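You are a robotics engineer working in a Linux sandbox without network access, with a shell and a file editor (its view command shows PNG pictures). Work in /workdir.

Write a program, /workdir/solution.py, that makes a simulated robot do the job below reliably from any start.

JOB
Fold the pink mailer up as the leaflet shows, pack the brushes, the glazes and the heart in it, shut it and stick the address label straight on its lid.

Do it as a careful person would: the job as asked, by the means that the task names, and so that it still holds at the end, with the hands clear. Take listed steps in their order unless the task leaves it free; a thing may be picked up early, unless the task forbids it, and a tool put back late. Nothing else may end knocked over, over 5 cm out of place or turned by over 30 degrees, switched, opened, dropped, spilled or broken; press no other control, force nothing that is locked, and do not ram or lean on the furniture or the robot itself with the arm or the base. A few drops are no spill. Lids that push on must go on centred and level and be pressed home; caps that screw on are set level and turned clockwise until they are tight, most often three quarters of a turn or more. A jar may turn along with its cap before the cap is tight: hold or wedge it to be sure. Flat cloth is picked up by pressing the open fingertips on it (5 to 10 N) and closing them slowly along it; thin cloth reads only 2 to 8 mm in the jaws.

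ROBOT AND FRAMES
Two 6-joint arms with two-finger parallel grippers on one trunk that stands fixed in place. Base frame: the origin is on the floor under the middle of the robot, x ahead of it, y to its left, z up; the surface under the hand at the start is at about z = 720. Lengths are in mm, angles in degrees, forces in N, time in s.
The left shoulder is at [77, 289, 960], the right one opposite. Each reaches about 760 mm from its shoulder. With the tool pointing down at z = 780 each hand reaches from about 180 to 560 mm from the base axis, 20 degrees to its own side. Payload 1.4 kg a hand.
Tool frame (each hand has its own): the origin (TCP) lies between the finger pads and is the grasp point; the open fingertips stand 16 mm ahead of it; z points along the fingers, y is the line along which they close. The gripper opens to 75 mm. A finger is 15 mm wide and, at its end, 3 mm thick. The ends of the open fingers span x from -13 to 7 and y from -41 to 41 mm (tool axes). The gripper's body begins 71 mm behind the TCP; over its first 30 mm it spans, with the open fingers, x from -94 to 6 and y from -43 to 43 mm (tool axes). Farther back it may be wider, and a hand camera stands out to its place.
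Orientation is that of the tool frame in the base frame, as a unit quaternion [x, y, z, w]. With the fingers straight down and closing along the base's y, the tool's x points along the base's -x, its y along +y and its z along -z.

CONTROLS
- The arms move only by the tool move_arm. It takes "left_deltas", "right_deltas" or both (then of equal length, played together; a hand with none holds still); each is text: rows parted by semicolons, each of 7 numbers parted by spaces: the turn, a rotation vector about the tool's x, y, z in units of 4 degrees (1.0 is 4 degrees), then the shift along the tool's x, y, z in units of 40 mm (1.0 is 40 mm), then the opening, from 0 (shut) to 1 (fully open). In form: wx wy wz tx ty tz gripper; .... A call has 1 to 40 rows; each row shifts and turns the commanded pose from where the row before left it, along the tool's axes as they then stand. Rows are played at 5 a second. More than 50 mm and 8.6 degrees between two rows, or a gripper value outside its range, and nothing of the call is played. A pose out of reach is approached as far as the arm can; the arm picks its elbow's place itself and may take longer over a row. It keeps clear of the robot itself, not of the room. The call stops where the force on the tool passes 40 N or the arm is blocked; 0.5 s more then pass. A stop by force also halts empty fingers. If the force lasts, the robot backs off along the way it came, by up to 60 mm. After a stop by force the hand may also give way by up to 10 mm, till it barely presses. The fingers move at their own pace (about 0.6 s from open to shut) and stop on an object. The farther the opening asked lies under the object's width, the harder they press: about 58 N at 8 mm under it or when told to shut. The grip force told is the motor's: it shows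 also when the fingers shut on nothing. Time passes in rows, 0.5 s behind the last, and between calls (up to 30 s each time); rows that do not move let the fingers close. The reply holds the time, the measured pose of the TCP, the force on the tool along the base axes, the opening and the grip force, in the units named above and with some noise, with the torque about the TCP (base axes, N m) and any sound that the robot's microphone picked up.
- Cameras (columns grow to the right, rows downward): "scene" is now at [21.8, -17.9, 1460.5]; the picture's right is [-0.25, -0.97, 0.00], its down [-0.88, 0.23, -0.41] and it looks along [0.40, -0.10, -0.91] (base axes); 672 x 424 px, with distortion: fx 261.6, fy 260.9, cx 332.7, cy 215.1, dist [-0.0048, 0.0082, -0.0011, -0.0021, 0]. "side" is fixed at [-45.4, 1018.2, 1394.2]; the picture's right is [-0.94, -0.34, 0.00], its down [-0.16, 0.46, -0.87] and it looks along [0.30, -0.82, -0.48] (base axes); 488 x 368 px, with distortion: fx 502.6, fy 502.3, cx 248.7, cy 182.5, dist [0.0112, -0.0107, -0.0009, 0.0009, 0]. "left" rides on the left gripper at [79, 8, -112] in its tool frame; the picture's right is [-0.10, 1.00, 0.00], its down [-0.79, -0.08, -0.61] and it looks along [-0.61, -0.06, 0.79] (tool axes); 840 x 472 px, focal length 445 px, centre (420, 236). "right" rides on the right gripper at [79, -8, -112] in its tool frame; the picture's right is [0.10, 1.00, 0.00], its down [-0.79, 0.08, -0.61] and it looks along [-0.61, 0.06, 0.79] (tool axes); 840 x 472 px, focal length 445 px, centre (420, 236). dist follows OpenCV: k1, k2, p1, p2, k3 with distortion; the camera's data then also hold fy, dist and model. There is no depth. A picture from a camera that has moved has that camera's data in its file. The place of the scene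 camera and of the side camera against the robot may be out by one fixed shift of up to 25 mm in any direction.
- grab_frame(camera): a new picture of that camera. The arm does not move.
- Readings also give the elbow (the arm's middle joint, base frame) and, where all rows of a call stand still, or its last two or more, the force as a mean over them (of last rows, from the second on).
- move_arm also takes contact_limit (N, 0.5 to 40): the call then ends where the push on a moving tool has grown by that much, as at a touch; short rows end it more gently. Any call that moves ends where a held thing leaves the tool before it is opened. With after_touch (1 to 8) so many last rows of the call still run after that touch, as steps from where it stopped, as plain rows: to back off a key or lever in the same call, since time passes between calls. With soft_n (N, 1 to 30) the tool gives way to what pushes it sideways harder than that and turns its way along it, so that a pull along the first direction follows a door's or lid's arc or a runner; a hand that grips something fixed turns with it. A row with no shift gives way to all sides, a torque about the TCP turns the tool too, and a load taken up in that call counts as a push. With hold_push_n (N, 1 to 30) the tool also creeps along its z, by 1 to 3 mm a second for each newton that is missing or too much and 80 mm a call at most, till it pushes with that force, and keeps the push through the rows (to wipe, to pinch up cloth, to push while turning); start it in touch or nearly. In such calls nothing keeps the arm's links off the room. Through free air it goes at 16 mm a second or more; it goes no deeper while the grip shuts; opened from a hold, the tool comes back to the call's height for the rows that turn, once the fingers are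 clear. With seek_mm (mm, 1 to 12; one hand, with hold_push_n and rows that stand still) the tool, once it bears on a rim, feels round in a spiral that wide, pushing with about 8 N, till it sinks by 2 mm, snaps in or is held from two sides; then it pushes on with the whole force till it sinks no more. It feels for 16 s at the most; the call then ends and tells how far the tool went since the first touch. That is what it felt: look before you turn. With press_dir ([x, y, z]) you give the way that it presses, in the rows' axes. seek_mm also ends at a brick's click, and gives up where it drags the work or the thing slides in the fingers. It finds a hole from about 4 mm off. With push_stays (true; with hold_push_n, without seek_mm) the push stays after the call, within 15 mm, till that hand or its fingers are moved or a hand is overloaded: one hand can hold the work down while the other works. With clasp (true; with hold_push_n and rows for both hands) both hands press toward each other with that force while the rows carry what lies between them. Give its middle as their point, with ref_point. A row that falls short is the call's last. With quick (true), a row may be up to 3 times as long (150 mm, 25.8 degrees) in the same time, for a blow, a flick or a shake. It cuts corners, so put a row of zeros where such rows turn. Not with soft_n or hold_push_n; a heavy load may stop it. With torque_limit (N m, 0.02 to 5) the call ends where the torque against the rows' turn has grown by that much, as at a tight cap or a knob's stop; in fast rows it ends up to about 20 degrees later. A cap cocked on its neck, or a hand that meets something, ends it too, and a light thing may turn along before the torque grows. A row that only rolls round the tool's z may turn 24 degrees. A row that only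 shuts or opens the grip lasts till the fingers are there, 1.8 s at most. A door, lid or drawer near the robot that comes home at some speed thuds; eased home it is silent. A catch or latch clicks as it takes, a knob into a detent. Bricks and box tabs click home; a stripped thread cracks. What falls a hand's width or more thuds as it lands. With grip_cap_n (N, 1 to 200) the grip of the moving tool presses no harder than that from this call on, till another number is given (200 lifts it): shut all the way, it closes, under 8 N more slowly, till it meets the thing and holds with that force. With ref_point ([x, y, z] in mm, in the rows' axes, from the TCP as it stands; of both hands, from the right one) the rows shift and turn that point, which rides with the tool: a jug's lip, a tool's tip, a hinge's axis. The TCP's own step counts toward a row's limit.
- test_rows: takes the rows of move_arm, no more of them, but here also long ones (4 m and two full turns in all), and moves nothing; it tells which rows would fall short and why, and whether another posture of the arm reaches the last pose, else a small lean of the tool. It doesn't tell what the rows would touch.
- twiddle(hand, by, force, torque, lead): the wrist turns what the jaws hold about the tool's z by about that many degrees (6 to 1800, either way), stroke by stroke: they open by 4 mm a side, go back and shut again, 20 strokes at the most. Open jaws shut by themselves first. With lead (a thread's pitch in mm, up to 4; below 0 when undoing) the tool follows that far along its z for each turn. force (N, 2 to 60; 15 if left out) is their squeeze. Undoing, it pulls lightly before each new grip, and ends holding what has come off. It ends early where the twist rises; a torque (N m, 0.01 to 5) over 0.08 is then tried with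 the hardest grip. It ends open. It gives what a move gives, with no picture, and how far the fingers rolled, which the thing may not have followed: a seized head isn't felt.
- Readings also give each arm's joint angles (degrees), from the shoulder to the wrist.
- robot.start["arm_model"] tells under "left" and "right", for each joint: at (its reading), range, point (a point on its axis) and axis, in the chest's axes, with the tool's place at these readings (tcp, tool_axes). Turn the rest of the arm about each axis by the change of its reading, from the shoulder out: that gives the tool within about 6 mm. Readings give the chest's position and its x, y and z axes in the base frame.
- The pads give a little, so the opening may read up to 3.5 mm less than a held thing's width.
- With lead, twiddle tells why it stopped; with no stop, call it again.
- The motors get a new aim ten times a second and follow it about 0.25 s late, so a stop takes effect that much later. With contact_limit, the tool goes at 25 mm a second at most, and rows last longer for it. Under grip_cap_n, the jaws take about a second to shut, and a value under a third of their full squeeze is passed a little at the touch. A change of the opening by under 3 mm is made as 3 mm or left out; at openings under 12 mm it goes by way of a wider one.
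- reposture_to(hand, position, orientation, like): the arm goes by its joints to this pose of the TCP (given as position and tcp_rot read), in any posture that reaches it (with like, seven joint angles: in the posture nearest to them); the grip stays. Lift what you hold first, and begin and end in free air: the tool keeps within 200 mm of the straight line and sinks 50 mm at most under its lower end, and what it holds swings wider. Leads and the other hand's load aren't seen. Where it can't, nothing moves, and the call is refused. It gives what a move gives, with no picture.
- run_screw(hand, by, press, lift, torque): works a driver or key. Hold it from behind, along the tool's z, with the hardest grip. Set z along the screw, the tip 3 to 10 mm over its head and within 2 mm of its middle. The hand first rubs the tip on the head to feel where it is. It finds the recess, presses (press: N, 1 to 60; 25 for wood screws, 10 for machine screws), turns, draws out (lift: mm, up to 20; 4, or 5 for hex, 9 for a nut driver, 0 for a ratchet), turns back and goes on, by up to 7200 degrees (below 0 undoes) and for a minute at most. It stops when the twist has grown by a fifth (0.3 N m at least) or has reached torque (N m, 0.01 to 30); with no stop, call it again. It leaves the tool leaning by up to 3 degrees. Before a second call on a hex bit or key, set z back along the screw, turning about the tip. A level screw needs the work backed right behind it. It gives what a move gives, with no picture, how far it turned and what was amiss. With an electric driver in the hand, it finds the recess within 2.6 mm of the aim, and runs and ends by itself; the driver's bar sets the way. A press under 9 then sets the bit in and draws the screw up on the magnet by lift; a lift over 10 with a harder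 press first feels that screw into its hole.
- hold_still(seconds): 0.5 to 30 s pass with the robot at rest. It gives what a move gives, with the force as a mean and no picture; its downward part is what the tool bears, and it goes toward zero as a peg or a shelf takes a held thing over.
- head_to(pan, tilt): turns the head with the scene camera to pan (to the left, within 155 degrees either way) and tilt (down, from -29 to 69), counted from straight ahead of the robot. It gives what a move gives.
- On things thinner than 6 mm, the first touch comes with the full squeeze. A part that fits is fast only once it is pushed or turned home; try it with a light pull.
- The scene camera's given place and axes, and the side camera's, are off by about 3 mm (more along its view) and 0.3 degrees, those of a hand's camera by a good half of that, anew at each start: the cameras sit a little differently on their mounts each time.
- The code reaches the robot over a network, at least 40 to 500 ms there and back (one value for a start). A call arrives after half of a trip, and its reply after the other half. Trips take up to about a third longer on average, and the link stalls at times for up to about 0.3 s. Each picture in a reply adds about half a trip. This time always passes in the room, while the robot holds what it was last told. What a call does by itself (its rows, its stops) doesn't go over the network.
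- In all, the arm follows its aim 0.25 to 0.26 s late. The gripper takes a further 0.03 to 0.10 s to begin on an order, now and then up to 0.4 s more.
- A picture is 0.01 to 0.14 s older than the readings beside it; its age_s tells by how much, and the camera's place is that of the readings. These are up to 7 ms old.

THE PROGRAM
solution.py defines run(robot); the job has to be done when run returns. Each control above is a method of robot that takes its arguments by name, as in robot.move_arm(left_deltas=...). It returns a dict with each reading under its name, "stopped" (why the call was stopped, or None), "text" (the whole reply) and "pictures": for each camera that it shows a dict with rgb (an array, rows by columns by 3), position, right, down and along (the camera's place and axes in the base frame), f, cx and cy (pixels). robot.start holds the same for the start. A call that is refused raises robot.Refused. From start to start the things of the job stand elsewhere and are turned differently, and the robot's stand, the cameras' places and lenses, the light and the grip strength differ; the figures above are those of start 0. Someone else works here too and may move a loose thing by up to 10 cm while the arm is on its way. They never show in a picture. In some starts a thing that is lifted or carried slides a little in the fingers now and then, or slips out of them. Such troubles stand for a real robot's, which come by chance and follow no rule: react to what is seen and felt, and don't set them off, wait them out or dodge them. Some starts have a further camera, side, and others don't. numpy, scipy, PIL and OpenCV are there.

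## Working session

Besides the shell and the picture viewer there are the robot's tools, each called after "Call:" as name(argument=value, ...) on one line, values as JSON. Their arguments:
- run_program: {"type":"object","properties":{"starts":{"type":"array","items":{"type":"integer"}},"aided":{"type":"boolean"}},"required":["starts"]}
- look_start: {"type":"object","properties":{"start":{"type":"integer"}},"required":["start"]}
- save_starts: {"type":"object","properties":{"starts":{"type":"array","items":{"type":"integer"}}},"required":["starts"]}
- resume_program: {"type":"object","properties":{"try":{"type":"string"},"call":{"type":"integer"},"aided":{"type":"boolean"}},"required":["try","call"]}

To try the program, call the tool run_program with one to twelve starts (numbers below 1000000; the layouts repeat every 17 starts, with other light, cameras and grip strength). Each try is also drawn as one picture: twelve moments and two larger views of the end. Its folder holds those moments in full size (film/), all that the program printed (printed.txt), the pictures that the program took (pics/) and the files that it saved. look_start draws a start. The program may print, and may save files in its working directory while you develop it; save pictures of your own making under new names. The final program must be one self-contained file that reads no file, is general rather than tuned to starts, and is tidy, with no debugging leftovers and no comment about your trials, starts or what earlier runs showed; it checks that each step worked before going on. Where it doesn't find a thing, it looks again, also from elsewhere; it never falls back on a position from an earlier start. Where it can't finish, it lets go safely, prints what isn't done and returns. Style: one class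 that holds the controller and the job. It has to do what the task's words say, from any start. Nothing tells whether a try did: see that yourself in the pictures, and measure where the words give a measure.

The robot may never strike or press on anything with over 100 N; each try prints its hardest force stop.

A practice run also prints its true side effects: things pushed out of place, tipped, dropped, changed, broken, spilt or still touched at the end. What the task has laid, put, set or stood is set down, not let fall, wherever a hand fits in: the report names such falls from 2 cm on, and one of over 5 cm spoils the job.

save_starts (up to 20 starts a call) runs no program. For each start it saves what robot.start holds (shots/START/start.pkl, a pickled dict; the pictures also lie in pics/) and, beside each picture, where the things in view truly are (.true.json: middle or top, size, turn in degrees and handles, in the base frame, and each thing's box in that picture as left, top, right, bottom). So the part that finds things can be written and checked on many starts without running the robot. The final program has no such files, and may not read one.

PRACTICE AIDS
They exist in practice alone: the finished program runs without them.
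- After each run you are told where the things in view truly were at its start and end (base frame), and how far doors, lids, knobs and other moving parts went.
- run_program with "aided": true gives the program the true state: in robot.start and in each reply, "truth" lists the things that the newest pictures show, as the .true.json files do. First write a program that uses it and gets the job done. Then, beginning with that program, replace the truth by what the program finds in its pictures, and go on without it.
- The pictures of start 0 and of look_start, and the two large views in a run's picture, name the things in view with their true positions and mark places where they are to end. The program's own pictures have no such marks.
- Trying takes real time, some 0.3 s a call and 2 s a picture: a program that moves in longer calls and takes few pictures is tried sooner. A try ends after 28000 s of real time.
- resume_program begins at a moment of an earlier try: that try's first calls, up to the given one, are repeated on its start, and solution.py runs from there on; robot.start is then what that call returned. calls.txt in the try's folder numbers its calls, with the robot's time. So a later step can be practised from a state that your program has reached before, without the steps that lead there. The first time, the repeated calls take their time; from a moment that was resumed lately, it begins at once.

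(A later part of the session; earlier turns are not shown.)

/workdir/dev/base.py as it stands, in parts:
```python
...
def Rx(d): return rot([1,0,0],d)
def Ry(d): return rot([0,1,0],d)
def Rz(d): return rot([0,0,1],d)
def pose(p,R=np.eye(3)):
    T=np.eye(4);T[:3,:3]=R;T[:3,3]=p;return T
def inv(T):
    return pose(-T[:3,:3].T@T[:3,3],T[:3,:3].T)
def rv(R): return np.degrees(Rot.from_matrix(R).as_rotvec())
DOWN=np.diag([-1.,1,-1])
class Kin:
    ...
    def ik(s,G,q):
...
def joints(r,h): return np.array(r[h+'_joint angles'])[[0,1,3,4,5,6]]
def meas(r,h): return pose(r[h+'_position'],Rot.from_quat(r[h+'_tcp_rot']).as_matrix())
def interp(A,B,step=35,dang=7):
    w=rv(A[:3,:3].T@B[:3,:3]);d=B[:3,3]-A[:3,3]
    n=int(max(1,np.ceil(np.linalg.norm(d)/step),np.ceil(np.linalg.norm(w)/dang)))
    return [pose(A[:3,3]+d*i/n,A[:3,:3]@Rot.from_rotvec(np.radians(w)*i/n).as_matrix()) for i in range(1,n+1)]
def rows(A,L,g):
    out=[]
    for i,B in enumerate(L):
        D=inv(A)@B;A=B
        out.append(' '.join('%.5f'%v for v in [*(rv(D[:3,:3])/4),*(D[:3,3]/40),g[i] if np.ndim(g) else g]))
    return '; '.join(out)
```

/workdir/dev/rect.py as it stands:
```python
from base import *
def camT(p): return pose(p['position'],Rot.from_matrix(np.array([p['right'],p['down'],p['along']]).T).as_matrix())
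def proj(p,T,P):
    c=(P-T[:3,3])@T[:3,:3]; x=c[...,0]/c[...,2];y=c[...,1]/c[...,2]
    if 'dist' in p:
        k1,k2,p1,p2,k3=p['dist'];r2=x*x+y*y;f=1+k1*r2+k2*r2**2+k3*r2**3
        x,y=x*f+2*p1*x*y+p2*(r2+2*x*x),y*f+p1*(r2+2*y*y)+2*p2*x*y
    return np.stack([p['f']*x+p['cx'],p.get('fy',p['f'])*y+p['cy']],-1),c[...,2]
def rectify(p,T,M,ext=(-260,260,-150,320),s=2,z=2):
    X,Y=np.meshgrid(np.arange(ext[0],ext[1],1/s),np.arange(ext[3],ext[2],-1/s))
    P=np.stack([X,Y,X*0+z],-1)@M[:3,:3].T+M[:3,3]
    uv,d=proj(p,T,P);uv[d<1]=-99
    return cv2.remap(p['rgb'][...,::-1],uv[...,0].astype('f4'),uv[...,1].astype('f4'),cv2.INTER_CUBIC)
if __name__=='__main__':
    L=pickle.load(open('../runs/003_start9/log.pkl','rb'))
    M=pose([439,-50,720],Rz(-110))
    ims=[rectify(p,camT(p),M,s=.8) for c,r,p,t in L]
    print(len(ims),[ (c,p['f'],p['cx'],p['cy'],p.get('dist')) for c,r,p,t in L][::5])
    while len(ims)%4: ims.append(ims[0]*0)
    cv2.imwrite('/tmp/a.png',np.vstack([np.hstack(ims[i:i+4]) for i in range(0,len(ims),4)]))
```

View /tmp/a.png

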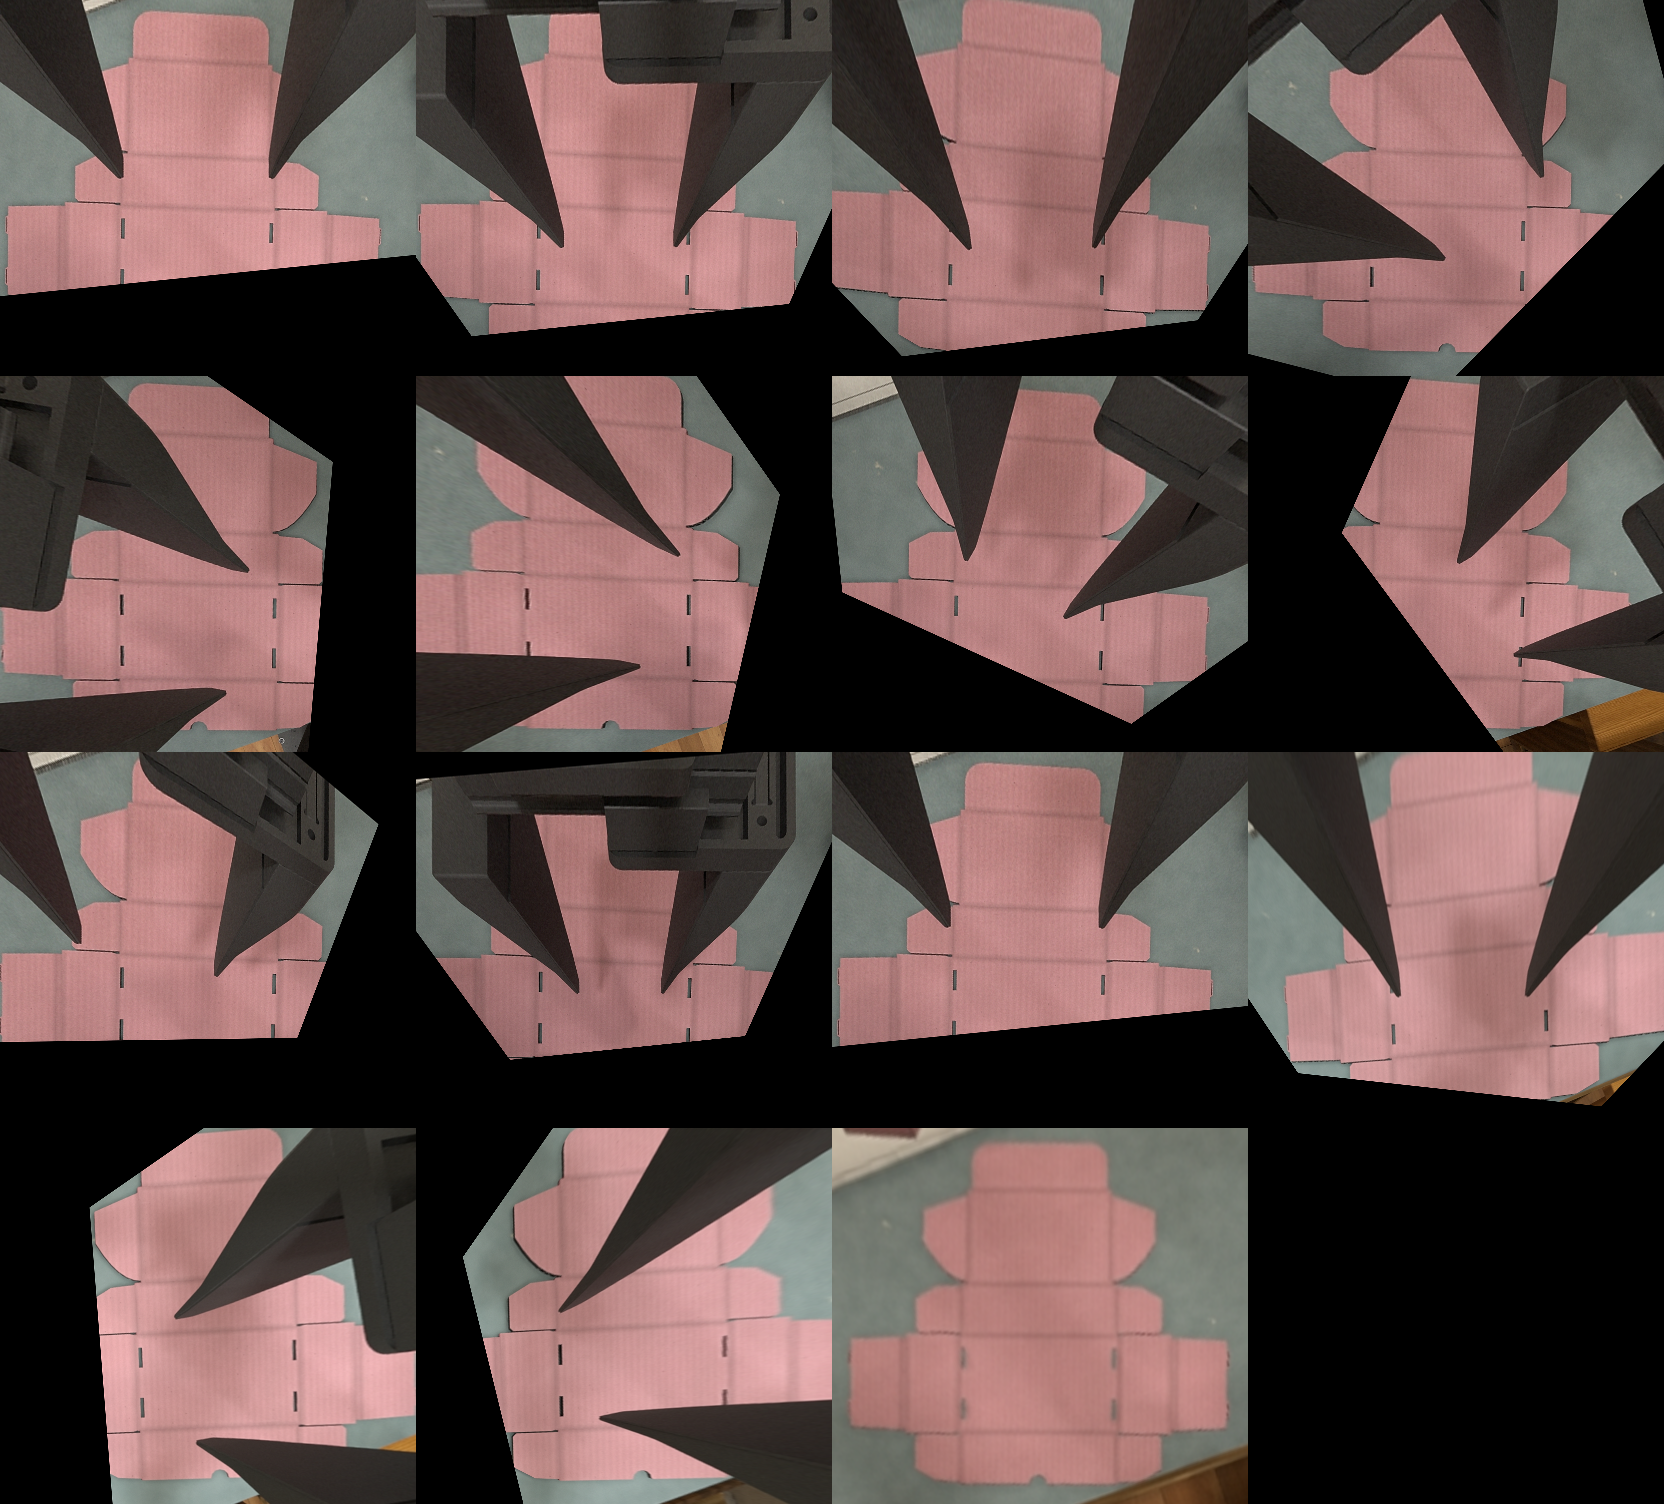

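```bash
cd /workdir/dev && cat > t1.py <<'EOF'
from rect import *
L=pickle.load(open('../runs/003_start9/log.pkl','rb'))
M=pose([439,-50,720],Rz(-110))
# align hand pictures on the scene picture by ECC homography
c,r,p,t=L[-1]
S=rectify(p,camT(p),M,s=1)
def pink(im):
    im=im.astype('f4');return np.clip((im[...,2]-im[...,1])/(im.sum(-1)+30)*3,-.1,.25)
acc=0;w=0
for c,r,p,t in L[:-1]:
    A=rectify(p,camT(p),M,s=1)
    valid=cv2.erode((A.max(-1)>95).astype('u1'),np.ones((7,7)))
    H=np.eye(3,dtype='f4')
    try:
      for b in (10,4,1.5):
        a=pink(A); vb=cv2.GaussianBlur(valid.astype('f4'),(0,0),b)
        a=cv2.GaussianBlur(a*valid,(0,0),b)/(vb+1e-3)
        cc,H=cv2.findTransformECC(cv2.GaussianBlur(pink(S),(0,0),b),a,H,cv2.MOTION_HOMOGRAPHY,(3,100,1e-6),valid,1)
    except Exception as e: print('fail');continue
    print(cc)
    A=rectify(p,camT(p),M,s=3);D=np.diag([3,3,1.])
    W=cv2.warpPerspective(A,D@H@np.linalg.inv(D),A.shape[1::-1],flags=cv2.WARP_INVERSE_MAP|cv2.INTER_LINEAR)
    v=cv2.erode((cv2.medianBlur(W,15).max(-1)>95).astype('u1'),np.ones((15,15)))[...,None]*1.
    if cc>.985: acc=acc+W*v;w=w+v
im=(acc/(w+1e-6)).astype('u1')
for x in range(-250,260,50): cv2.line(im,((x+260)*3,0),((x+260)*3,20),(255,255,255));cv2.putText(im,str(x),((x+260)*3,35),0,.5,(255,255,255))
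for y in range(-150,320,50): cv2.line(im,(0,(320-y)*3),(20,(320-y)*3),(255,255,255));cv2.putText(im,str(y),(25,(320-y)*3),0,.5,(255,255,255))
cv2.imwrite('/tmp/a.png',im)
EOF
python3 t1.py
```

```text
0.9978384204185067
0.9978702166702222
0.9977901841418045
0.9985501376424479
0.9960119847453073
0.9972191955835153
0.9971777341670544
0.9965821990574684
0.99780874513519
0.9991695526615737
0.9979984670908929
0.9978421763411646
0.9938830191637182
0.9971585748701536
```

View /tmp/a.png

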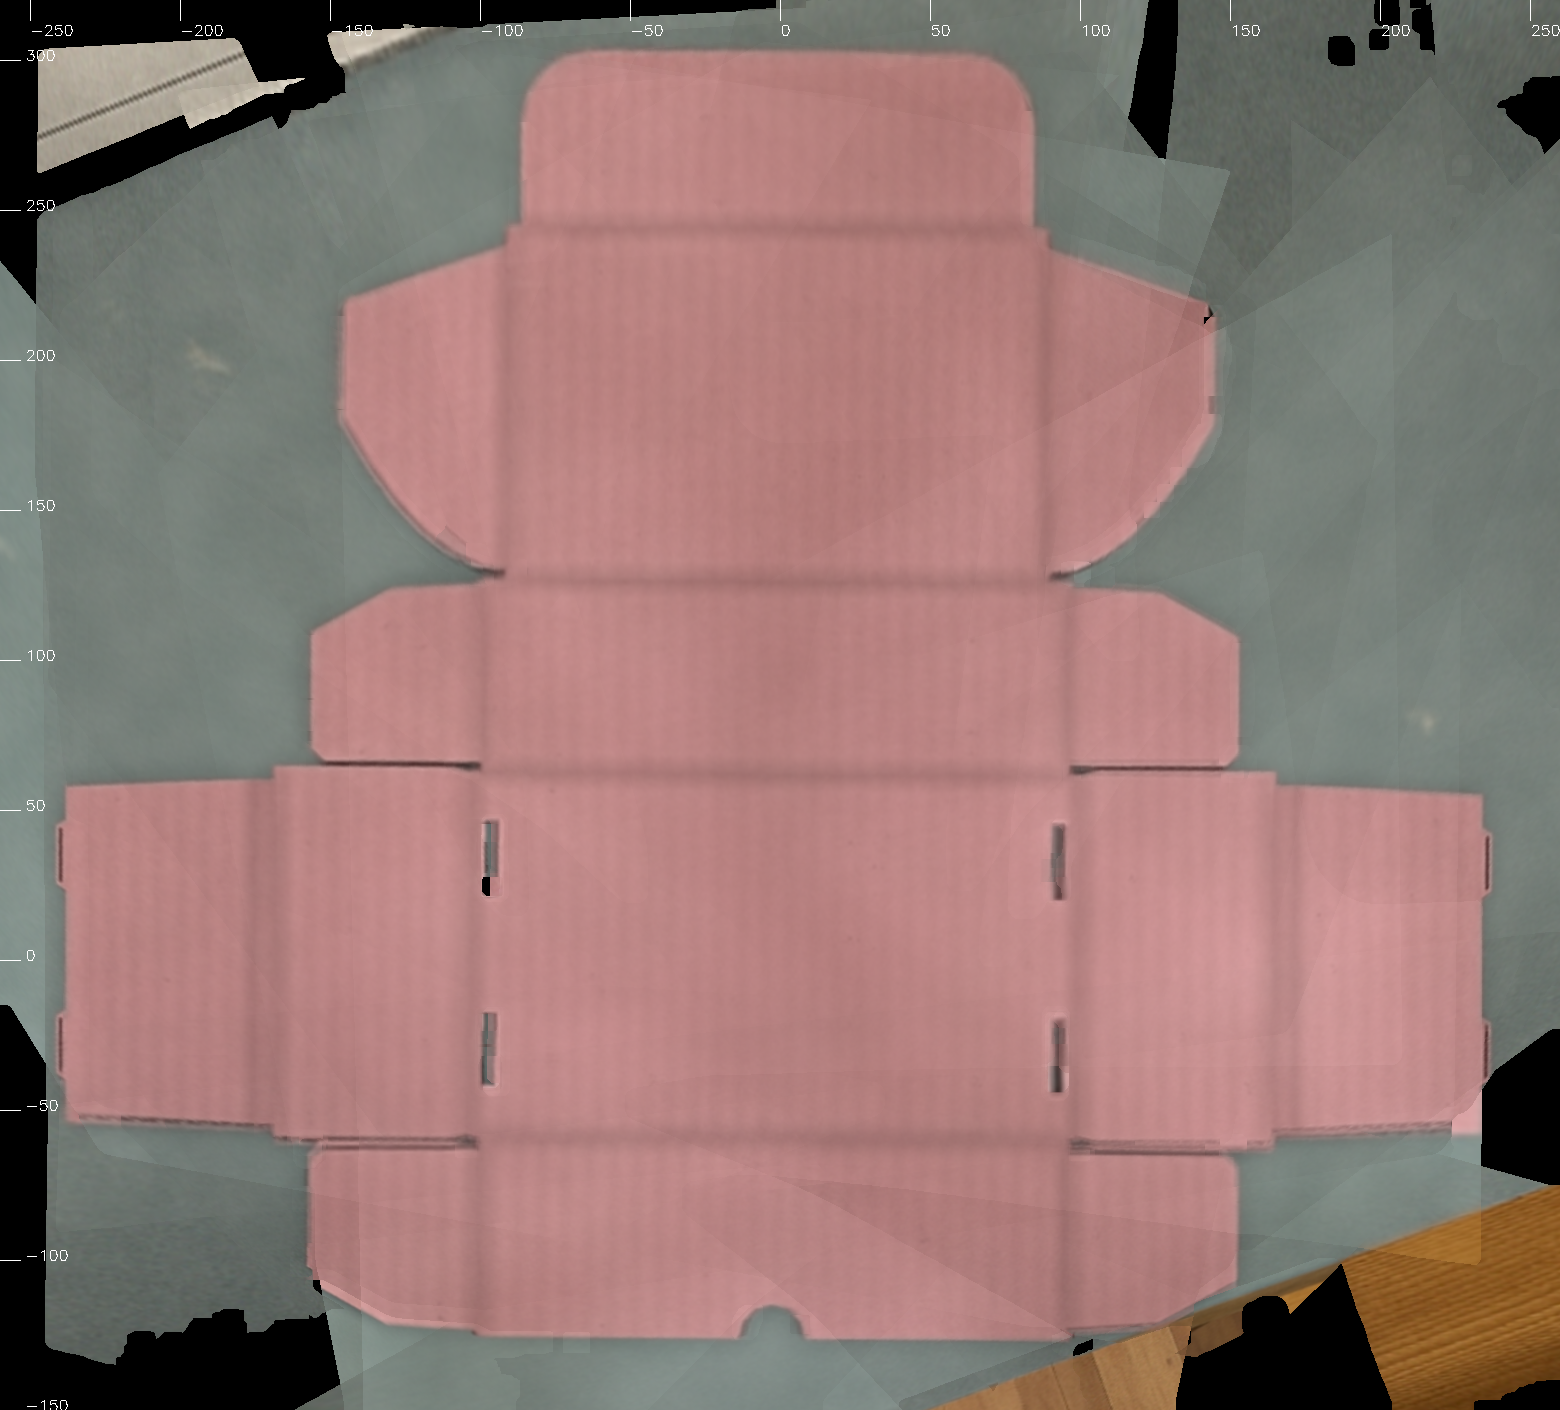

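```bash
cd /workdir/dev && cat > t2.py <<'EOF'
from base import *
import collections
np.set_printoptions(precision=2)
D=collections.defaultdict(list)
for s in range(17):
    T={}
    for c in ['scene','left','right','side']:
        try:
            for t in json.load(open(f'../shots/{s}/pics/000_{c}.true.json'))['things']: T[t['name']]=t
        except: pass
    m=T['pink mailer'];c=np.array(m['centre']);yaw=m['yaw']
    for n,t in T.items():
        if n.startswith('pink mailer '):
            for k in('centre','pivot','top'):
                if k in t: D[n,k].append(Rz(-yaw)@(np.array(t[k])-c))
            if 'handles' in t: D[n,'h'].append(Rz(-yaw)@(np.array(t['handles'][0])-c))
    for n in('mailer leaflet','label feeder','goods board'):
        if n in T: print(s,n,T[n]['centre'],T[n]['yaw'],end=' | ')
    print()
    if 'label feeder' in T: D['label','infeeder'].append(Rz(-T['label feeder']['yaw'])@(np.array(T['address label']['centre'])-T['label feeder']['centre']))
for k in sorted(D): print(k,len(D[k]),np.mean(D[k],0))
EOF
python3 t2.py
```

```text
0 goods board [346.0, 246.0, 725.0] 70.0 | 





6 goods board [345.0, 299.0, 725.0] -107.0 | 

8 label feeder [453.0, -332.0, 757.0] -116.0 | 8 goods board [471.0, 357.0, 725.0] -56.0 | 
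9 label feeder [519.0, -462.0, 757.0] -83.0 | 9 goods board [486.0, 389.0, 725.0] 70.0 | 
10 goods board [383.0, 258.0, 725.0] -51.0 | 
11 goods board [431.0, 360.0, 725.0] 11.0 | 
12 goods board [363.0, 249.0, 725.0] 90.0 | 
13 goods board [366.0, 213.0, 725.0] -141.0 | 

15 label feeder [449.0, -347.0, 757.0] -60.0 | 15 goods board [547.0, 453.0, 725.0] -108.0 | 

('label', 'infeeder') 3 [ -0.14 -44.76  38.  ]
('pink mailer back wall', 'centre') 13 [ 0.37 90.71  0.  ]
('pink mailer back wall', 'pivot') 13 [ 0.25 58.96  0.  ]
('pink mailer front wall', 'centre') 12 [ -0.27 -90.18   0.  ]
('pink mailer front wall', 'pivot') 12 [ -0.2 -58.8   0. ]
('pink mailer inside', 'top') 17 [0.05 4.04 2.  ]
('pink mailer left back ear', 'centre') 9 [-121.36   89.      0.  ]
('pink mailer left back ear', 'h') 9 [-141.93   85.23    0.  ]
('pink mailer left back ear', 'pivot') 9 [-94.81  91.27   0.  ]
('pink mailer left front ear', 'centre') 13 [-121.06  -88.9     0.  ]
('pink mailer left front ear', 'h') 13 [-141.74  -85.03    0.  ]
('pink mailer left front ear', 'pivot') 13 [-94.87 -91.02   0.  ]
('pink mailer left inner wall', 'centre') 10 [-199.06    0.02    0.  ]
('pink mailer left inner wall', 'h') 10 [-222.26    0.3     0.  ]
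('pink mailer left inner wall', 'pivot') 10 [-167.82    0.08    0.  ]
('pink mailer left lid wing', 'centre') 2 [-111.36  180.04    0.  ]
('pink mailer left lid wing', 'h') 2 [-133.98  191.76    0.  ]
('pink mailer left lid wing', 'pivot') 2 [-87.65 177.07   0.  ]
('pink mailer left outer wall', 'centre') 14 [-129.97    0.27    0.  ]
('pink mailer left outer wall', 'pivot') 14 [-98.18   0.31   0.  ]
('pink mailer left wall top', 'centre') 10 [-164.84    0.3     0.  ]
('pink mailer left wall top', 'pivot') 10 [-161.16    0.26    0.  ]
('pink mailer lid', 'centre') 3 [  0.13 179.4    0.  ]
('pink mailer lid', 'pivot') 3 [  0.12 121.91   0.  ]
('pink mailer right back ear', 'centre') 11 [121.32  88.95   0.  ]
('pink mailer right back ear', 'h') 11 [142.21  85.12   0.  ]
('pink mailer right back ear', 'pivot') 11 [95.16 91.1   0.  ]
('pink mailer right front ear', 'centre') 15 [120.97 -89.32   0.  ]
('pink mailer right front ear', 'h') 15 [141.81 -85.34   0.  ]
('pink mailer right front ear', 'pivot') 15 [ 94.86 -91.26   0.  ]
('pink mailer right inner wall', 'centre') 9 [199.06   0.17   0.  ]
('pink mailer right inner wall', 'h') 9 [222.36   0.14   0.  ]
('pink mailer right inner wall', 'pivot') 9 [168.31  -0.06   0.  ]
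('pink mailer right lid wing', 'centre') 4 [111.17 179.77   0.  ]
('pink mailer right lid wing', 'h') 4 [133.64 191.78   0.  ]
('pink mailer right lid wing', 'pivot') 4 [ 87.75 177.28   0.  ]
('pink mailer right outer wall', 'centre') 15 [129.92  -0.14   0.  ]
('pink mailer right outer wall', 'pivot') 15 [98.39 -0.13  0.  ]
('pink mailer right wall top', 'centre') 14 [164.88  -0.4    0.  ]
('pink mailer right wall top', 'pivot') 14 [161.2   -0.45   0.  ]
```

```bash
cd /workdir/dev && cat > t3.py <<'EOF'
from rect import *
from scipy.optimize import least_squares
from scipy.ndimage import map_coordinates
np.set_printoptions(precision=2)
half=[(11,-121.5),(95,-121.5),(95,-120),(124,-118.5),(150,-104),(150,-66),(146,-62),None,(152,-60.5),(161.2,-60.5),None,(161.2,-56.5),(228.7,-54.3),(228.7,54.3),(161.2,56.5),None,(161.2,60.5),(152,60.5),None,(146,62),(150,66),(150,104),(124,118.5),(100,119.7),None,(97,125.5),(105,130),(115,138),(128,153),(141,175.5),(141,213),(87.7,230.5),None,(83,238),(83,273),None,(61,294.5),(0,294.5)]
def segs(half):
    S=[]
    for a,b in zip(half,half[1:]):
        if a and b: S.append((a,b))
    return S
def samples(S):
    P=[];N=[];I=[]
    for i,(a,b) in enumerate(S):
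        a=np.array(a);b=np.array(b);l=np.linalg.norm(b-a);d=(b-a)/l
        if l<5: continue
        for t in np.linspace(2,l-2,max(2,int(l/3))):
            for sg in(1,-1):
                P.append([sg*(a+d*t)[0],(a+d*t)[1],2.6]);N.append([sg*d[1],-d[0],0]);I.append((i,t/l))
    return np.array(P),np.array(N),np.array(I)
def feats(p):
    im=cv2.GaussianBlur(p['rgb'].astype('f4'),(0,0),.8);s=im.sum(-1)+20
    return (im[...,0]-im[...,1])/s*3,im.sum(-1)/3,(im[...,2]-im[...,1])/s*3
def find(p,F,T,P,N,w):
    uv,d=proj(p,T,P);n=proj(p,T,P+N)[0]-uv
    tt=proj(p,T,P+np.cross(N,[0,0,1]))[0]-uv
    nn=np.stack([tt[:,1],-tt[:,0]],1);nn/=np.linalg.norm(nn,axis=1)[:,None];nn*=np.sign((nn*n).sum(1))[:,None]
    t=np.arange(-w-4,w+4.1,.5);Q=uv[:,None]+nn[:,None]*t[None,:,None]
    a,b=[map_coordinates(f,[Q[...,1],Q[...,0]],order=1,cval=np.nan) for f in F[:2]]
    red=a*b
    g=red[:,6:-10]-red[:,10:-6]; ok=(a[:,:-16]>.15)&(a[:,16:]<.03)&(b[:,16:]>75)
    g=np.where(ok,g,-1);g=np.nan_to_num(g,nan=-1);k=g.argmax(1);good=(g.max(1)>3)&(d>30)
    return good,uv+nn*t[8:-8][k][:,None],nn
def upd(T,x): return T@pose(x[:3],Rot.from_rotvec(np.radians(x[3:6])).as_matrix())
if __name__=='__main__':
  L=pickle.load(open('../runs/003_start9/log.pkl','rb'))
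  M=pose([439.2,-50.2,720],Rz(-110));S=segs(half);P,N,I=samples(S);obs=[]
  for c,r,p,t in L[:-1]:
    T0=inv(M)@camT(p);F=feats(p);x=np.zeros(6)
    for w in(50,30,20,12,8,5,4,3):
        g,q,nn=find(p,F,upd(T0,x),P,N,w)
        x=least_squares(lambda x:np.r_[((proj(p,upd(T0,x),P[g])[0]-q[g])*nn[g]).sum(1),x*np.array([.1,.1,.1,.1,.1,.1])*w/10],x,loss='cauchy',f_scale=w/4).x
    obs.append([p,F,upd(T0,x),r,c])
  off=np.zeros((len(S),2))
  for it in range(3):
    Pc=P+N*(off[I[:,0].astype(int),0]+off[I[:,0].astype(int),1]*(I[:,1]-.5))[:,None]
    O=[find(p,F,T,Pc,N,4) for p,F,T,r,c in obs]
    def res(x):
        o=x[:off.size].reshape(-1,2);Pc=P+N*(o[I[:,0].astype(int),0]+o[I[:,0].astype(int),1]*(I[:,1]-.5))[:,None]
        return np.concatenate([((proj(ob[0],upd(ob[2],x[off.size+6*i:]),Pc[g])[0]-q[g])*nn[g]).sum(1) for i,(ob,(g,q,nn)) in enumerate(zip(obs,O))]+[o.ravel()*.5])
    s=least_squares(res,np.r_[off.ravel(),np.zeros(6*len(obs))],loss='cauchy',f_scale=1,max_nfev=8);x=s.x
    off=x[:off.size].reshape(-1,2)
    for i,ob in enumerate(obs): ob[2]=upd(ob[2],x[off.size+6*i:])
    print(np.median(np.abs(s.fun)))
  for s_,o in zip(S,off): print(s_,o)
  out=[]
  for (p,F,T,r,c),(g,q,nn) in zip(obs,O):
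    Tm=meas(r,c);X=inv(Tm)@camT(p);Tt=M@T@inv(X)
    print(c,g.sum(),joints(r,c),'dp',Tt[:3,3]-Tm[:3,3],'dr',rv(Tt[:3,:3]@Tm[:3,:3].T),'tool',rv(Tm[:3,:3].T@Tt[:3,:3]))
    out.append((c,joints(r,c),Tm,Tt,X))
  print(out[0][4],out[5][4],out[-1][4])
  pickle.dump(out,open('/tmp/cal9.pkl','wb'))
EOF
python3 t3.py
```

```text
0.16993025296474706
0.033879230699900544
0.020216376318246604
((11, -121.5), (95, -121.5)) [ 0.43 -0.15]
((95, -121.5), (95, -120)) [-0. -0.]
((95, -120), (124, -118.5)) [-0.25 -0.41]
((124, -118.5), (150, -104)) [-0.2  -0.03]
((150, -104), (150, -66)) [ 0.04 -0.1 ]
((150, -66), (146, -62)) [-0.1  -0.08]
((152, -60.5), (161.2, -60.5)) [ 0.04 -0.05]
((161.2, -56.5), (228.7, -54.3)) [-0.43 -1.21]
((228.7, -54.3), (228.7, 54.3)) [ 0.85 -0.02]
((228.7, 54.3), (161.2, 56.5)) [-0.2   0.76]
((161.2, 60.5), (152, 60.5)) [0.23 0.01]
((146, 62), (150, 66)) [-0.39  0.7 ]
((150, 66), (150, 104)) [0.03 0.12]
((150, 104), (124, 118.5)) [ 0.29 -0.03]
((124, 118.5), (100, 119.7)) [0.11 0.3 ]
((97, 125.5), (105, 130)) [-0.59  0.66]
((105, 130), (115, 138)) [0.06 0.33]
((115, 138), (128, 153)) [0.33 0.2 ]
((128, 153), (141, 175.5)) [0.83 0.76]
((141, 175.5), (141, 213)) [ 0.12 -0.12]
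((141, 213), (87.7, 230.5)) [-0.58  1.25]
((83, 238), (83, 273)) [-0.32 -0.08]
((61, 294.5), (0, 294.5)) [-0.33 -0.03]
right 230 [28.9 52.8 41.5 85.3 89.9 48.8] dp [ 1.57 -8.43 -0.7 ] dr [-1.35  1.73  1.17] tool [ 1.85  1.17 -1.17]
right 171 [32.8 46.8 69.8 64.2 89.9 52.7] dp [  1.66 -10.34  -1.4 ] dr [-1.54  1.73  1.16] tool [ 2.05  1.09 -1.15]
right 295 [ 46.7  31.   97.1  44.  108.   65. ] dp [  1.43 -12.35  -2.66] dr [-2.43  1.76  1.33] tool [ 2.27  0.84 -2.22]
right 237 [24.1 35.6 82.  61.9 90.5  4.3] dp [ 1.75 -5.63  0.9 ] dr [-1.07  1.75  1.44] tool [ 0.4   2.   -1.46]
right 234 [ 27.8  35.7  83.6  61.3  90.2 -31.6] dp [ 3.48 -6.74 -0.04] dr [-1.11  1.91  1.19] tool [-1.06  1.93 -1.2 ]
right 319 [ 16.   17.  124.7  17.8  76.7 -32. ] dp [ 1.15 -4.84 -2.19] dr [-1.13  1.74  1.52] tool [-1.19  1.98 -1.14]
right 235 [31.8 58.6 47.9 73.1 90.5 81.9] dp [ -0.   -10.28  -1.69] dr [-1.51  1.69  1.21] tool [ 2.26 -0.06 -1.23]
right 192 [ 28.2  43.4  78.2  59.2  90.1 107.5] dp [-2.51 -6.38 -2.02] dr [-1.41  1.88  1.55] tool [ 2.1  -1.06 -1.55]
right 166 [23.3 37.3 92.1 33.1 72.4 46.2] dp [-0.82 -7.4  -4.23] dr [-1.44  1.47  1.39] tool [ 1.86  1.38 -0.89]
right 63 [29.1 56.4 66.2 57.1 89.7 48.9] dp [  1.44 -10.32  -0.5 ] dr [-1.19  1.7   1.29] tool [ 1.7   1.21 -1.28]
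right 230 [29.  52.2 41.5 85.3 89.7 48.8] dp [ 0.94 -8.97 -0.65] dr [-1.26  1.67  1.21] tool [ 1.74  1.17 -1.2 ]
left 309 [49.  30.8 97.1 34.  99.3 27.4] dp [ 5.56  7.66 -3.69] dr [ 3.51  0.07 -2.04] tool [-2.37  1.29  3.04]
left 238 [ 36.7  61.6  35.9  82.1  89.9 -63.2] dp [ 2.71  0.88 -1.5 ] dr [ 2.31  0.58 -2.57] tool [0.98 2.16 2.58]
left 334 [ 22.6  47.9  74.8  48.3  67.8 -65.3] dp [ 1.54  2.33 -2.69] dr [ 2.11  0.17 -2.21] tool [1.03 2.14 1.93]
[[   0.1    -0.79   -0.61   78.63]
 [   1.      0.08    0.06   -6.82]
 [  -0.     -0.61    0.79 -112.18]
 [   0.      0.      0.      1.  ]] [[   0.1    -0.79   -0.61   78.03]
 [   1.      0.08    0.06   -8.04]
 [  -0.     -0.61    0.79 -111.96]
 [   0.      0.      0.      1.  ]] [[  -0.1    -0.78   -0.61   78.63]
 [   0.99   -0.08   -0.06    7.91]
 [  -0.     -0.62    0.79 -112.68]
 [   0.      0.      0.      1.  ]]
```

```bash
cd /workdir/dev && cat > p2.py <<'EOF'
def run(robot):
    r=robot.start; LOG=[]
    K={h:Kin(r,h) for h in('left','right')}
    cmd={h:meas(r,h) for h in K}; st={'r':r}
    rng=np.random.default_rng(int(r['left_position'][0]*10))
    def feasible(h,G):
        q=joints(st['r'],h)
        for T in interp(cmd[h],G):
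            q,e,m=K[h].ik(T,q)
            if e>.1 or m.min()<4: return False
        return True
    def go(h,G,g=1,step=35,**kw):
        if not feasible(h,G): print('unreach');return None
        L=interp(cmd[h],G,step)
        r=robot.move_arm(**{h+'_deltas':rows(cmd[h],L,g)+'; 0 0 0 0 0 0 %f'%g},**kw);st['r']=r
        cmd[h]=G;M=meas(r,h)
        ex=[l for l in r['text'].split('\n') if not l.startswith(('left','right','chest','head','time'))]
        if ex: print(ex)
        return r
    def shot(c):
        p=robot.grab_frame(camera=c);LOG.append((c,{k:v for k,v in st['r'].items() if k!='pictures'},p['pictures'][c],p.get('truth')))
    for h,sg in(('right',-1),('left',1)): go(h,pose([300,sg*430,950],DOWN))
    shot('scene')
    m=[t for t in LOG[0][3] if t['name']=='pink mailer'][0]
    c=np.array(m['centre'])
    for h,sg in(('right',-1),('left',1)):
        n=0
        while n<22:
            p=c+[rng.uniform(-70,90),rng.uniform(-60,200)*sg,rng.uniform(70,200)]
            az=np.degrees(np.arctan2(p[1]-sg*300,p[0]-60))
            R=Rz(az+rng.uniform(-40,40))@Ry(-rng.uniform(-10,50))@Rx(rng.uniform(-25,25))@DOWN@Rz(rng.uniform(-80,80))
            G=pose(p,R);cam=G@[79,0,-112,1];d=R@np.array([-.38,0,.92])
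            hit=cam[:3]+d*(720-cam[2])/d[2]
            if cam[2]<820 or cam[0]<200 or d[2]>-.5 or np.linalg.norm(hit-c-[40,0,0])>110 or not feasible(h,G): continue
            go(h,G);shot(h);n+=1
        go(h,pose([300,sg*200,950],DOWN));go(h,pose([300,sg*430,950],DOWN))
    for roll,g in((0,1),(90,1),(90,0),(0,0)):
        go('left',pose([330,20,800],Rz(-roll)@DOWN),g)
        go('right',pose([330,-130,880],Rz(90)@Ry(-35)@DOWN));shot('right')
    pickle.dump((robot.start['arm_model'],LOG),open('log.pkl','wb'))
EOF
cat base.py p2.py > ../solution.py
```

```text
(no output)
```

Call:
run_program(starts=[8,7,2,28], aided=true)

```text
start 8: the program ran to its end; ended at 163 s after 107 calls; force stops 0; side effects: none; picture: runs/004_start8/film.png
truly, at the start (base frame, mm): pink mailer middle [375.0, -1.0, 721.0], turned -76.0 degrees; brushes middle [533.0, 399.0, 738.0], turned -58.0 degrees; pink mailer inside top [379.0, 0.0, 723.0], turned -76.0 degrees; glazes middle [471.0, 357.0, 739.0], turned -53.0 degrees; heart middle [419.0, 298.0, 738.0], turned -62.0 degrees; address label middle [413.0, -312.0, 795.0], turned -116.0 degrees; label feeder middle [453.0, -332.0, 757.0], turned -116.0 degrees; pink mailer left inner wall middle [326.0, 192.0, 721.0], turned to 0.0 degrees (shut 90.0, open 0.0); pink mailer left wall top middle [334.0, 159.0, 721.0], turned to -0.0 degrees (shut 90.0, open 0.0); pink mailer left outer wall middle [343.0, 125.0, 721.0], turned to -0.0 degrees (shut 90.0, open 0.0); pink mailer left back ear middle [432.0, 139.0, 721.0], turned to 0.0 degrees (shut 90.0, open 0.0); pink mailer left front ear middle [259.0, 94.0, 721.0], turned to -0.0 degrees (shut 90.0, open 0.0); goods board middle [471.0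, 357.0, 725.0], turned -56.0 degrees; pink mailer right inner wall middle [425.0, -194.0, 721.0], turned to 0.0 degrees (shut 90.0, open 0.0); pink mailer right front ear middle [319.0, -140.0, 721.0], turned to -0.0 degrees (shut 90.0, open 0.0); pink mailer left lid wing middle [523.0, 151.0, 721.0], turned to 0.0 degrees (shut 90.0, open 0.0)
truly, at the end (base frame, mm): pink mailer middle [375.0, -1.0, 721.0], turned -76.0 degrees; brushes middle [533.0, 399.0, 738.0], turned -58.0 degrees; pink mailer inside top [379.0, 0.0, 723.0], turned -76.0 degrees; glazes middle [471.0, 357.0, 739.0], turned -53.0 degrees; heart middle [419.0, 298.0, 738.0], turned -62.0 degrees; address label middle [413.0, -312.0, 795.0], turned -116.0 degrees; pink mailer front wall middle [288.0, -23.0, 721.0], turned to 0.0 degrees (shut 90.0, open 0.0); pink mailer left front ear middle [259.0, 94.0, 721.0], turned to -0.0 degrees (shut 90.0, open 0.0); pink mailer left outer wall middle [343.0, 125.0, 721.0], turned to -0.0 degrees (shut 90.0, open 0.0); pink mailer left wall top middle [334.0, 159.0, 721.0], turned to -0.0 degrees (shut 90.0, open 0.0); pink mailer back wall middle [463.0, 22.0, 721.0], turned to -0.0 degrees (shut 90.0, open 0.0); pink mailer right front ear middle [319.0, -140.0, 721.0], turned to -0.0 degrees (shut 90.0, open 0.0); pink mailer left back ear middle [432.0, 139.0, 721.0], turned to 0.0 degrees (shut 90.0, open 0.0); pink mailer left inner wall middle [326.0, 192.0, 721.0], turned to 0.0 degrees (shut 90.0, open 0.0); pink mailer right outer wall middle [408.0, -127.0, 721.0], turned to -0.0 degrees (shut 90.0, open 0.0); pink mailer right inner wall middle [425.0, -194.0, 721.0], turned to 0.0 degrees (shut 90.0, open 0.0)
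truly, parts that move: pink mailer left inner wall turns from 90 (shut) to 0 (open) degrees: 0 at the start, 0 to 0 on the way, 0 at the end; pink mailer left wall top turns from 90 (shut) to 0 (open) degrees: -0 at the start, -0 to -0 on the way, -0 at the end; pink mailer left outer wall turns from 90 (shut) to 0 (open) degrees: -0 at the start, -0 to -0 on the way, -0 at the end; pink mailer left back ear turns from 90 (shut) to 0 (open) degrees: 0 at the start, 0 to 0 on the way, 0 at the end; pink mailer left front ear turns from 90 (shut) to 0 (open) degrees: -0 at the start, -0 to -0 on the way, -0 at the end; pink mailer right inner wall turns from 90 (shut) to 0 (open) degrees: 0 at the start, 0 to 0 on the way, 0 at the end; pink mailer right front ear turns from 90 (shut) to 0 (open) degrees: -0 at the start, -0 to -0 on the way, -0 at the end; pink mailer left lid wing turns from 90 (shut) to 0 (open) degrees: 0 at the start, 0 to 0 on the way, 0 at the end

start 7: the program ran to its end; ended at 186 s after 107 calls; force stops 0; side effects: none; picture: runs/004_start7/film.png
truly, at the start (base frame, mm): pink mailer middle [335.0, -12.0, 721.0], turned -84.0 degrees; brushes middle [452.0, 503.0, 738.0], turned 25.0 degrees; pink mailer inside top [339.0, -11.0, 723.0], turned -84.0 degrees; glazes middle [486.0, 436.0, 739.0], turned 30.0 degrees; heart middle [538.0, 377.0, 738.0], turned 21.0 degrees; address label middle [422.0, -347.0, 795.0], turned -89.0 degrees; pink mailer front wall middle [245.0, -21.0, 721.0], turned to 0.0 degrees (shut 90.0, open 0.0); pink mailer left front ear middle [234.0, 99.0, 721.0], turned to -0.0 degrees (shut 90.0, open 0.0); pink mailer right front ear middle [259.0, -142.0, 721.0], turned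 to -0.0 degrees (shut 90.0, open 0.0); pink mailer left outer wall middle [322.0, 117.0, 721.0], turned to -0.0 degrees (shut 90.0, open 0.0); pink mailer right outer wall middle [349.0, -141.0, 721.0], turned to -0.0 degrees (shut 90.0, open 0.0); pink mailer back wall middle [425.0, -3.0, 721.0], turned to -0.0 degrees (shut 90.0, open 0.0); pink mailer left wall top middle [318.0, 152.0, 721.0], turned to 0.0 degrees (shut 90.0, open 0.0); pink mailer right wall top middle [352.0, -176.0, 721.0], turned to 0.0 degrees (shut 90.0, open 0.0); pink mailer left back ear middle [411.0, 118.0, 721.0], turned to 0.0 degrees (shut 90.0, open 0.0); pink mailer right back ear middle [436.0, -123.0, 721.0], turned to -0.0 degrees (shut 90.0, open 0.0)
truly, at the end (base frame, mm): pink mailer middle [335.0, -12.0, 721.0], turned -84.0 degrees; brushes middle [452.0, 503.0, 738.0], turned 25.0 degrees; pink mailer inside top [339.0, -11.0, 723.0], turned -84.0 degrees; glazes middle [486.0, 436.0, 739.0], turned 30.0 degrees; heart middle [538.0, 377.0, 738.0], turned 21.0 degrees; address label middle [422.0, -347.0, 795.0], turned -89.0 degrees; pink mailer left outer wall middle [322.0, 117.0, 721.0], turned to -0.0 degrees (shut 90.0, open 0.0); pink mailer front wall middle [245.0, -21.0, 721.0], turned to 0.0 degrees (shut 90.0, open 0.0); pink mailer back wall middle [425.0, -3.0, 721.0], turned to -0.0 degrees (shut 90.0, open 0.0); pink mailer left front ear middle [234.0, 99.0, 721.0], turned to -0.0 degrees (shut 90.0, open 0.0); pink mailer left back ear middle [411.0, 118.0, 721.0], turned to 0.0 degrees (shut 90.0, open 0.0); pink mailer left wall top middle [318.0, 152.0, 721.0], turned to 0.0 degrees (shut 90.0, open 0.0); pink mailer right outer wall middle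 [349.0, -141.0, 721.0], turned to -0.0 degrees (shut 90.0, open 0.0); pink mailer right wall top middle [352.0, -176.0, 721.0], turned to 0.0 degrees (shut 90.0, open 0.0); pink mailer right front ear middle [259.0, -142.0, 721.0], turned to -0.0 degrees (shut 90.0, open 0.0); pink mailer right inner wall middle [356.0, -210.0, 721.0], turned to 0.0 degrees (shut 90.0, open 0.0)
truly, parts that move: pink mailer front wall turns from 90 (shut) to 0 (open) degrees: 0 at the start, 0 to 0 on the way, 0 at the end; pink mailer left front ear turns from 90 (shut) to 0 (open) degrees: -0 at the start, -0 to -0 on the way, -0 at the end; pink mailer right front ear turns from 90 (shut) to 0 (open) degrees: -0 at the start, -0 to -0 on the way, -0 at the end; pink mailer left outer wall turns from 90 (shut) to 0 (open) degrees: -0 at the start, -0 to -0 on the way, -0 at the end; pink mailer right outer wall turns from 90 (shut) to 0 (open) degrees: -0 at the start, -0 to -0 on the way, -0 at the end; pink mailer back wall turns from 90 (shut) to 0 (open) degrees: -0 at the start, -0 to -0 on the way, -0 at the end; pink mailer left wall top turns from 90 (shut) to 0 (open) degrees: 0 at the start, 0 to 0 on the way, 0 at the end; pink mailer right wall top turns from 90 (shut) to 0 (open) degrees: 0 at the start, 0 to 0 on the way, 0 at the end

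start 2: the program ran to its end; ended at 210 s after 107 calls; force stops 0; side effects: none; picture: runs/004_start2/film.png
truly, at the start (base frame, mm): pink mailer middle [322.0, -22.0, 721.0], turned -79.0 degrees; brushes middle [518.0, 297.0, 738.0], turned -175.0 degrees; pink mailer inside top [326.0, -21.0, 723.0], turned -79.0 degrees; glazes middle [509.0, 371.0, 739.0], turned -170.0 degrees; heart middle [480.0, 444.0, 738.0], turned -179.0 degrees; address label middle [348.0, -412.0, 795.0], turned -90.0 degrees; pink mailer right outer wall middle [346.0, -150.0, 721.0], turned to -0.0 degrees (shut 90.0, open 0.0); pink mailer front wall middle [234.0, -38.0, 721.0], turned to 0.0 degrees (shut 90.0, open 0.0); pink mailer right front ear middle [257.0, -157.0, 721.0], turned to -0.0 degrees (shut 90.0, open 0.0); pink mailer right wall top middle [353.0, -184.0, 721.0], turned to -0.0 degrees (shut 90.0, open 0.0); pink mailer right back ear middle [432.0, -124.0, 721.0], turned to 0.0 degrees (shut 90.0, open 0.0); pink mailer back wall middle [412.0, -5.0, 721.0], turned to -0.0 degrees (shut 90.0, open 0.0); pink mailer right inner wall middle [359.0, -217.0, 721.0], turned to 0.0 degrees (shut 90.0, open 0.0); pink mailer left outer wall middle [299.0, 106.0, 721.0], turned to -0.0 degrees (shut 90.0, open 0.0); pink mailer left front ear middle [213.0, 81.0, 721.0], turned to -0.0 degrees (shut 90.0, open 0.0); pink mailer right lid wing middle [520.0, -97.0, 721.0], turned to 0.0 degrees (shut 90.0, open 0.0)
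truly, at the end (base frame, mm): pink mailer middle [322.0, -22.0, 721.0], turned -79.0 degrees; brushes middle [518.0, 297.0, 738.0], turned -175.0 degrees; pink mailer inside top [326.0, -21.0, 723.0], turned -79.0 degrees; glazes middle [509.0, 371.0, 739.0], turned -170.0 degrees; heart middle [480.0, 444.0, 738.0], turned -179.0 degrees; address label middle [348.0, -412.0, 795.0], turned -90.0 degrees; pink mailer left outer wall middle [299.0, 106.0, 721.0], turned to -0.0 degrees (shut 90.0, open 0.0); pink mailer back wall middle [412.0, -5.0, 721.0], turned to -0.0 degrees (shut 90.0, open 0.0); pink mailer left back ear middle [388.0, 114.0, 721.0], turned to 0.0 degrees (shut 90.0, open 0.0); pink mailer front wall middle [234.0, -38.0, 721.0], turned to 0.0 degrees (shut 90.0, open 0.0); pink mailer left wall top middle [292.0, 140.0, 721.0], turned to -0.0 degrees (shut 90.0, open 0.0); pink mailer left front ear middle [213.0, 81.0, 721.0], turned to -0.0 degrees (shut 90.0, open 0.0); pink mailer right outer wall middle [346.0, -150.0, 721.0], turned to -0.0 degrees (shut 90.0, open 0.0); pink mailer left inner wall middle [286.0, 174.0, 721.0], turned to 0.0 degrees (shut 90.0, open 0.0); pink mailer right wall top middle [353.0, -184.0, 721.0], turned to -0.0 degrees (shut 90.0, open 0.0); pink mailer right front ear middle [257.0, -157.0, 721.0], turned to -0.0 degrees (shut 90.0, open 0.0)
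truly, parts that move: pink mailer right outer wall turns from 90 (shut) to 0 (open) degrees: -0 at the start, -0 to -0 on the way, -0 at the end; pink mailer front wall turns from 90 (shut) to 0 (open) degrees: 0 at the start, 0 to 0 on the way, 0 at the end; pink mailer right front ear turns from 90 (shut) to 0 (open) degrees: -0 at the start, -0 to -0 on the way, -0 at the end; pink mailer right wall top turns from 90 (shut) to 0 (open) degrees: -0 at the start, -0 to -0 on the way, -0 at the end; pink mailer right back ear turns from 90 (shut) to 0 (open) degrees: 0 at the start, 0 to 0 on the way, 0 at the end; pink mailer back wall turns from 90 (shut) to 0 (open) degrees: -0 at the start, -0 to -0 on the way, -0 at the end; pink mailer right inner wall turns from 90 (shut) to 0 (open) degrees: 0 at the start, 0 to 0 on the way, 0 at the end; pink mailer left outer wall turns from 90 (shut) to 0 (open) degrees: -0 at the start, -0 to -0 on the way, -0 at the end

start 28: the program ran to its end; ended at 184 s after 107 calls; force stops 0; side effects: none; picture: runs/004_start28/film.png
truly, at the start (base frame, mm): pink mailer middle [311.0, 16.0, 721.0], turned -79.0 degrees; brushes middle [416.0, 433.0, 738.0], turned 9.0 degrees; pink mailer inside top [315.0, 17.0, 723.0], turned -79.0 degrees; glazes middle [430.0, 360.0, 739.0], turned 14.0 degrees; heart middle [465.0, 289.0, 738.0], turned 5.0 degrees; address label middle [334.0, -399.0, 795.0], turned -104.0 degrees; pink mailer front wall middle [222.0, -1.0, 721.0], turned to 0.0 degrees (shut 90.0, open 0.0); pink mailer right front ear middle [245.0, -119.0, 721.0], turned to -0.0 degrees (shut 90.0, open 0.0); pink mailer right outer wall middle [335.0, -112.0, 721.0], turned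 to -0.0 degrees (shut 90.0, open 0.0); pink mailer back wall middle [400.0, 33.0, 721.0], turned to -0.0 degrees (shut 90.0, open 0.0); pink mailer right wall top middle [341.0, -146.0, 721.0], turned to -0.0 degrees (shut 90.0, open 0.0); pink mailer left front ear middle [201.0, 119.0, 721.0], turned to -0.0 degrees (shut 90.0, open 0.0); pink mailer left inner wall middle [274.0, 212.0, 721.0], turned to 0.0 degrees (shut 90.0, open 0.0); pink mailer left outer wall middle [287.0, 144.0, 721.0], turned to -0.0 degrees (shut 90.0, open 0.0); pink mailer right back ear middle [421.0, -87.0, 721.0], turned to 0.0 degrees (shut 90.0, open 0.0); pink mailer left wall top middle [281.0, 178.0, 721.0], turned to -0.0 degrees (shut 90.0, open 0.0)
truly, at the end (base frame, mm): pink mailer middle [311.0, 16.0, 721.0], turned -79.0 degrees; brushes middle [416.0, 433.0, 738.0], turned 9.0 degrees; pink mailer inside top [315.0, 17.0, 723.0], turned -79.0 degrees; glazes middle [430.0, 360.0, 739.0], turned 14.0 degrees; heart middle [465.0, 289.0, 738.0], turned 5.0 degrees; address label middle [334.0, -399.0, 795.0], turned -104.0 degrees; pink mailer back wall middle [400.0, 33.0, 721.0], turned to -0.0 degrees (shut 90.0, open 0.0); pink mailer front wall middle [222.0, -1.0, 721.0], turned to 0.0 degrees (shut 90.0, open 0.0); pink mailer left outer wall middle [287.0, 144.0, 721.0], turned to -0.0 degrees (shut 90.0, open 0.0); pink mailer left back ear middle [376.0, 151.0, 721.0], turned to 0.0 degrees (shut 90.0, open 0.0); pink mailer right outer wall middle [335.0, -112.0, 721.0], turned to -0.0 degrees (shut 90.0, open 0.0); pink mailer right back ear middle [421.0, -87.0, 721.0], turned to 0.0 degrees (shut 90.0, open 0.0); pink mailer right wall top middle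 [341.0, -146.0, 721.0], turned to -0.0 degrees (shut 90.0, open 0.0); pink mailer left front ear middle [201.0, 119.0, 721.0], turned to -0.0 degrees (shut 90.0, open 0.0); pink mailer right inner wall middle [347.0, -180.0, 721.0], turned to 0.0 degrees (shut 90.0, open 0.0); pink mailer left wall top middle [281.0, 178.0, 721.0], turned to -0.0 degrees (shut 90.0, open 0.0)
truly, parts that move: pink mailer front wall turns from 90 (shut) to 0 (open) degrees: 0 at the start, 0 to 0 on the way, 0 at the end; pink mailer right front ear turns from 90 (shut) to 0 (open) degrees: -0 at the start, -0 to -0 on the way, -0 at the end; pink mailer right outer wall turns from 90 (shut) to 0 (open) degrees: -0 at the start, -0 to -0 on the way, -0 at the end; pink mailer back wall turns from 90 (shut) to 0 (open) degrees: -0 at the start, -0 to -0 on the way, -0 at the end; pink mailer right wall top turns from 90 (shut) to 0 (open) degrees: -0 at the start, -0 to -0 on the way, -0 at the end; pink mailer left front ear turns from 90 (shut) to 0 (open) degrees: -0 at the start, -0 to -0 on the way, -0 at the end; pink mailer left inner wall turns from 90 (shut) to 0 (open) degrees: 0 at the start, 0 to 0 on the way, 0 at the end; pink mailer left outer wall turns from 90 (shut) to 0 (open) degrees: -0 at the start, -0 to -0 on the way, -0 at the end
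```

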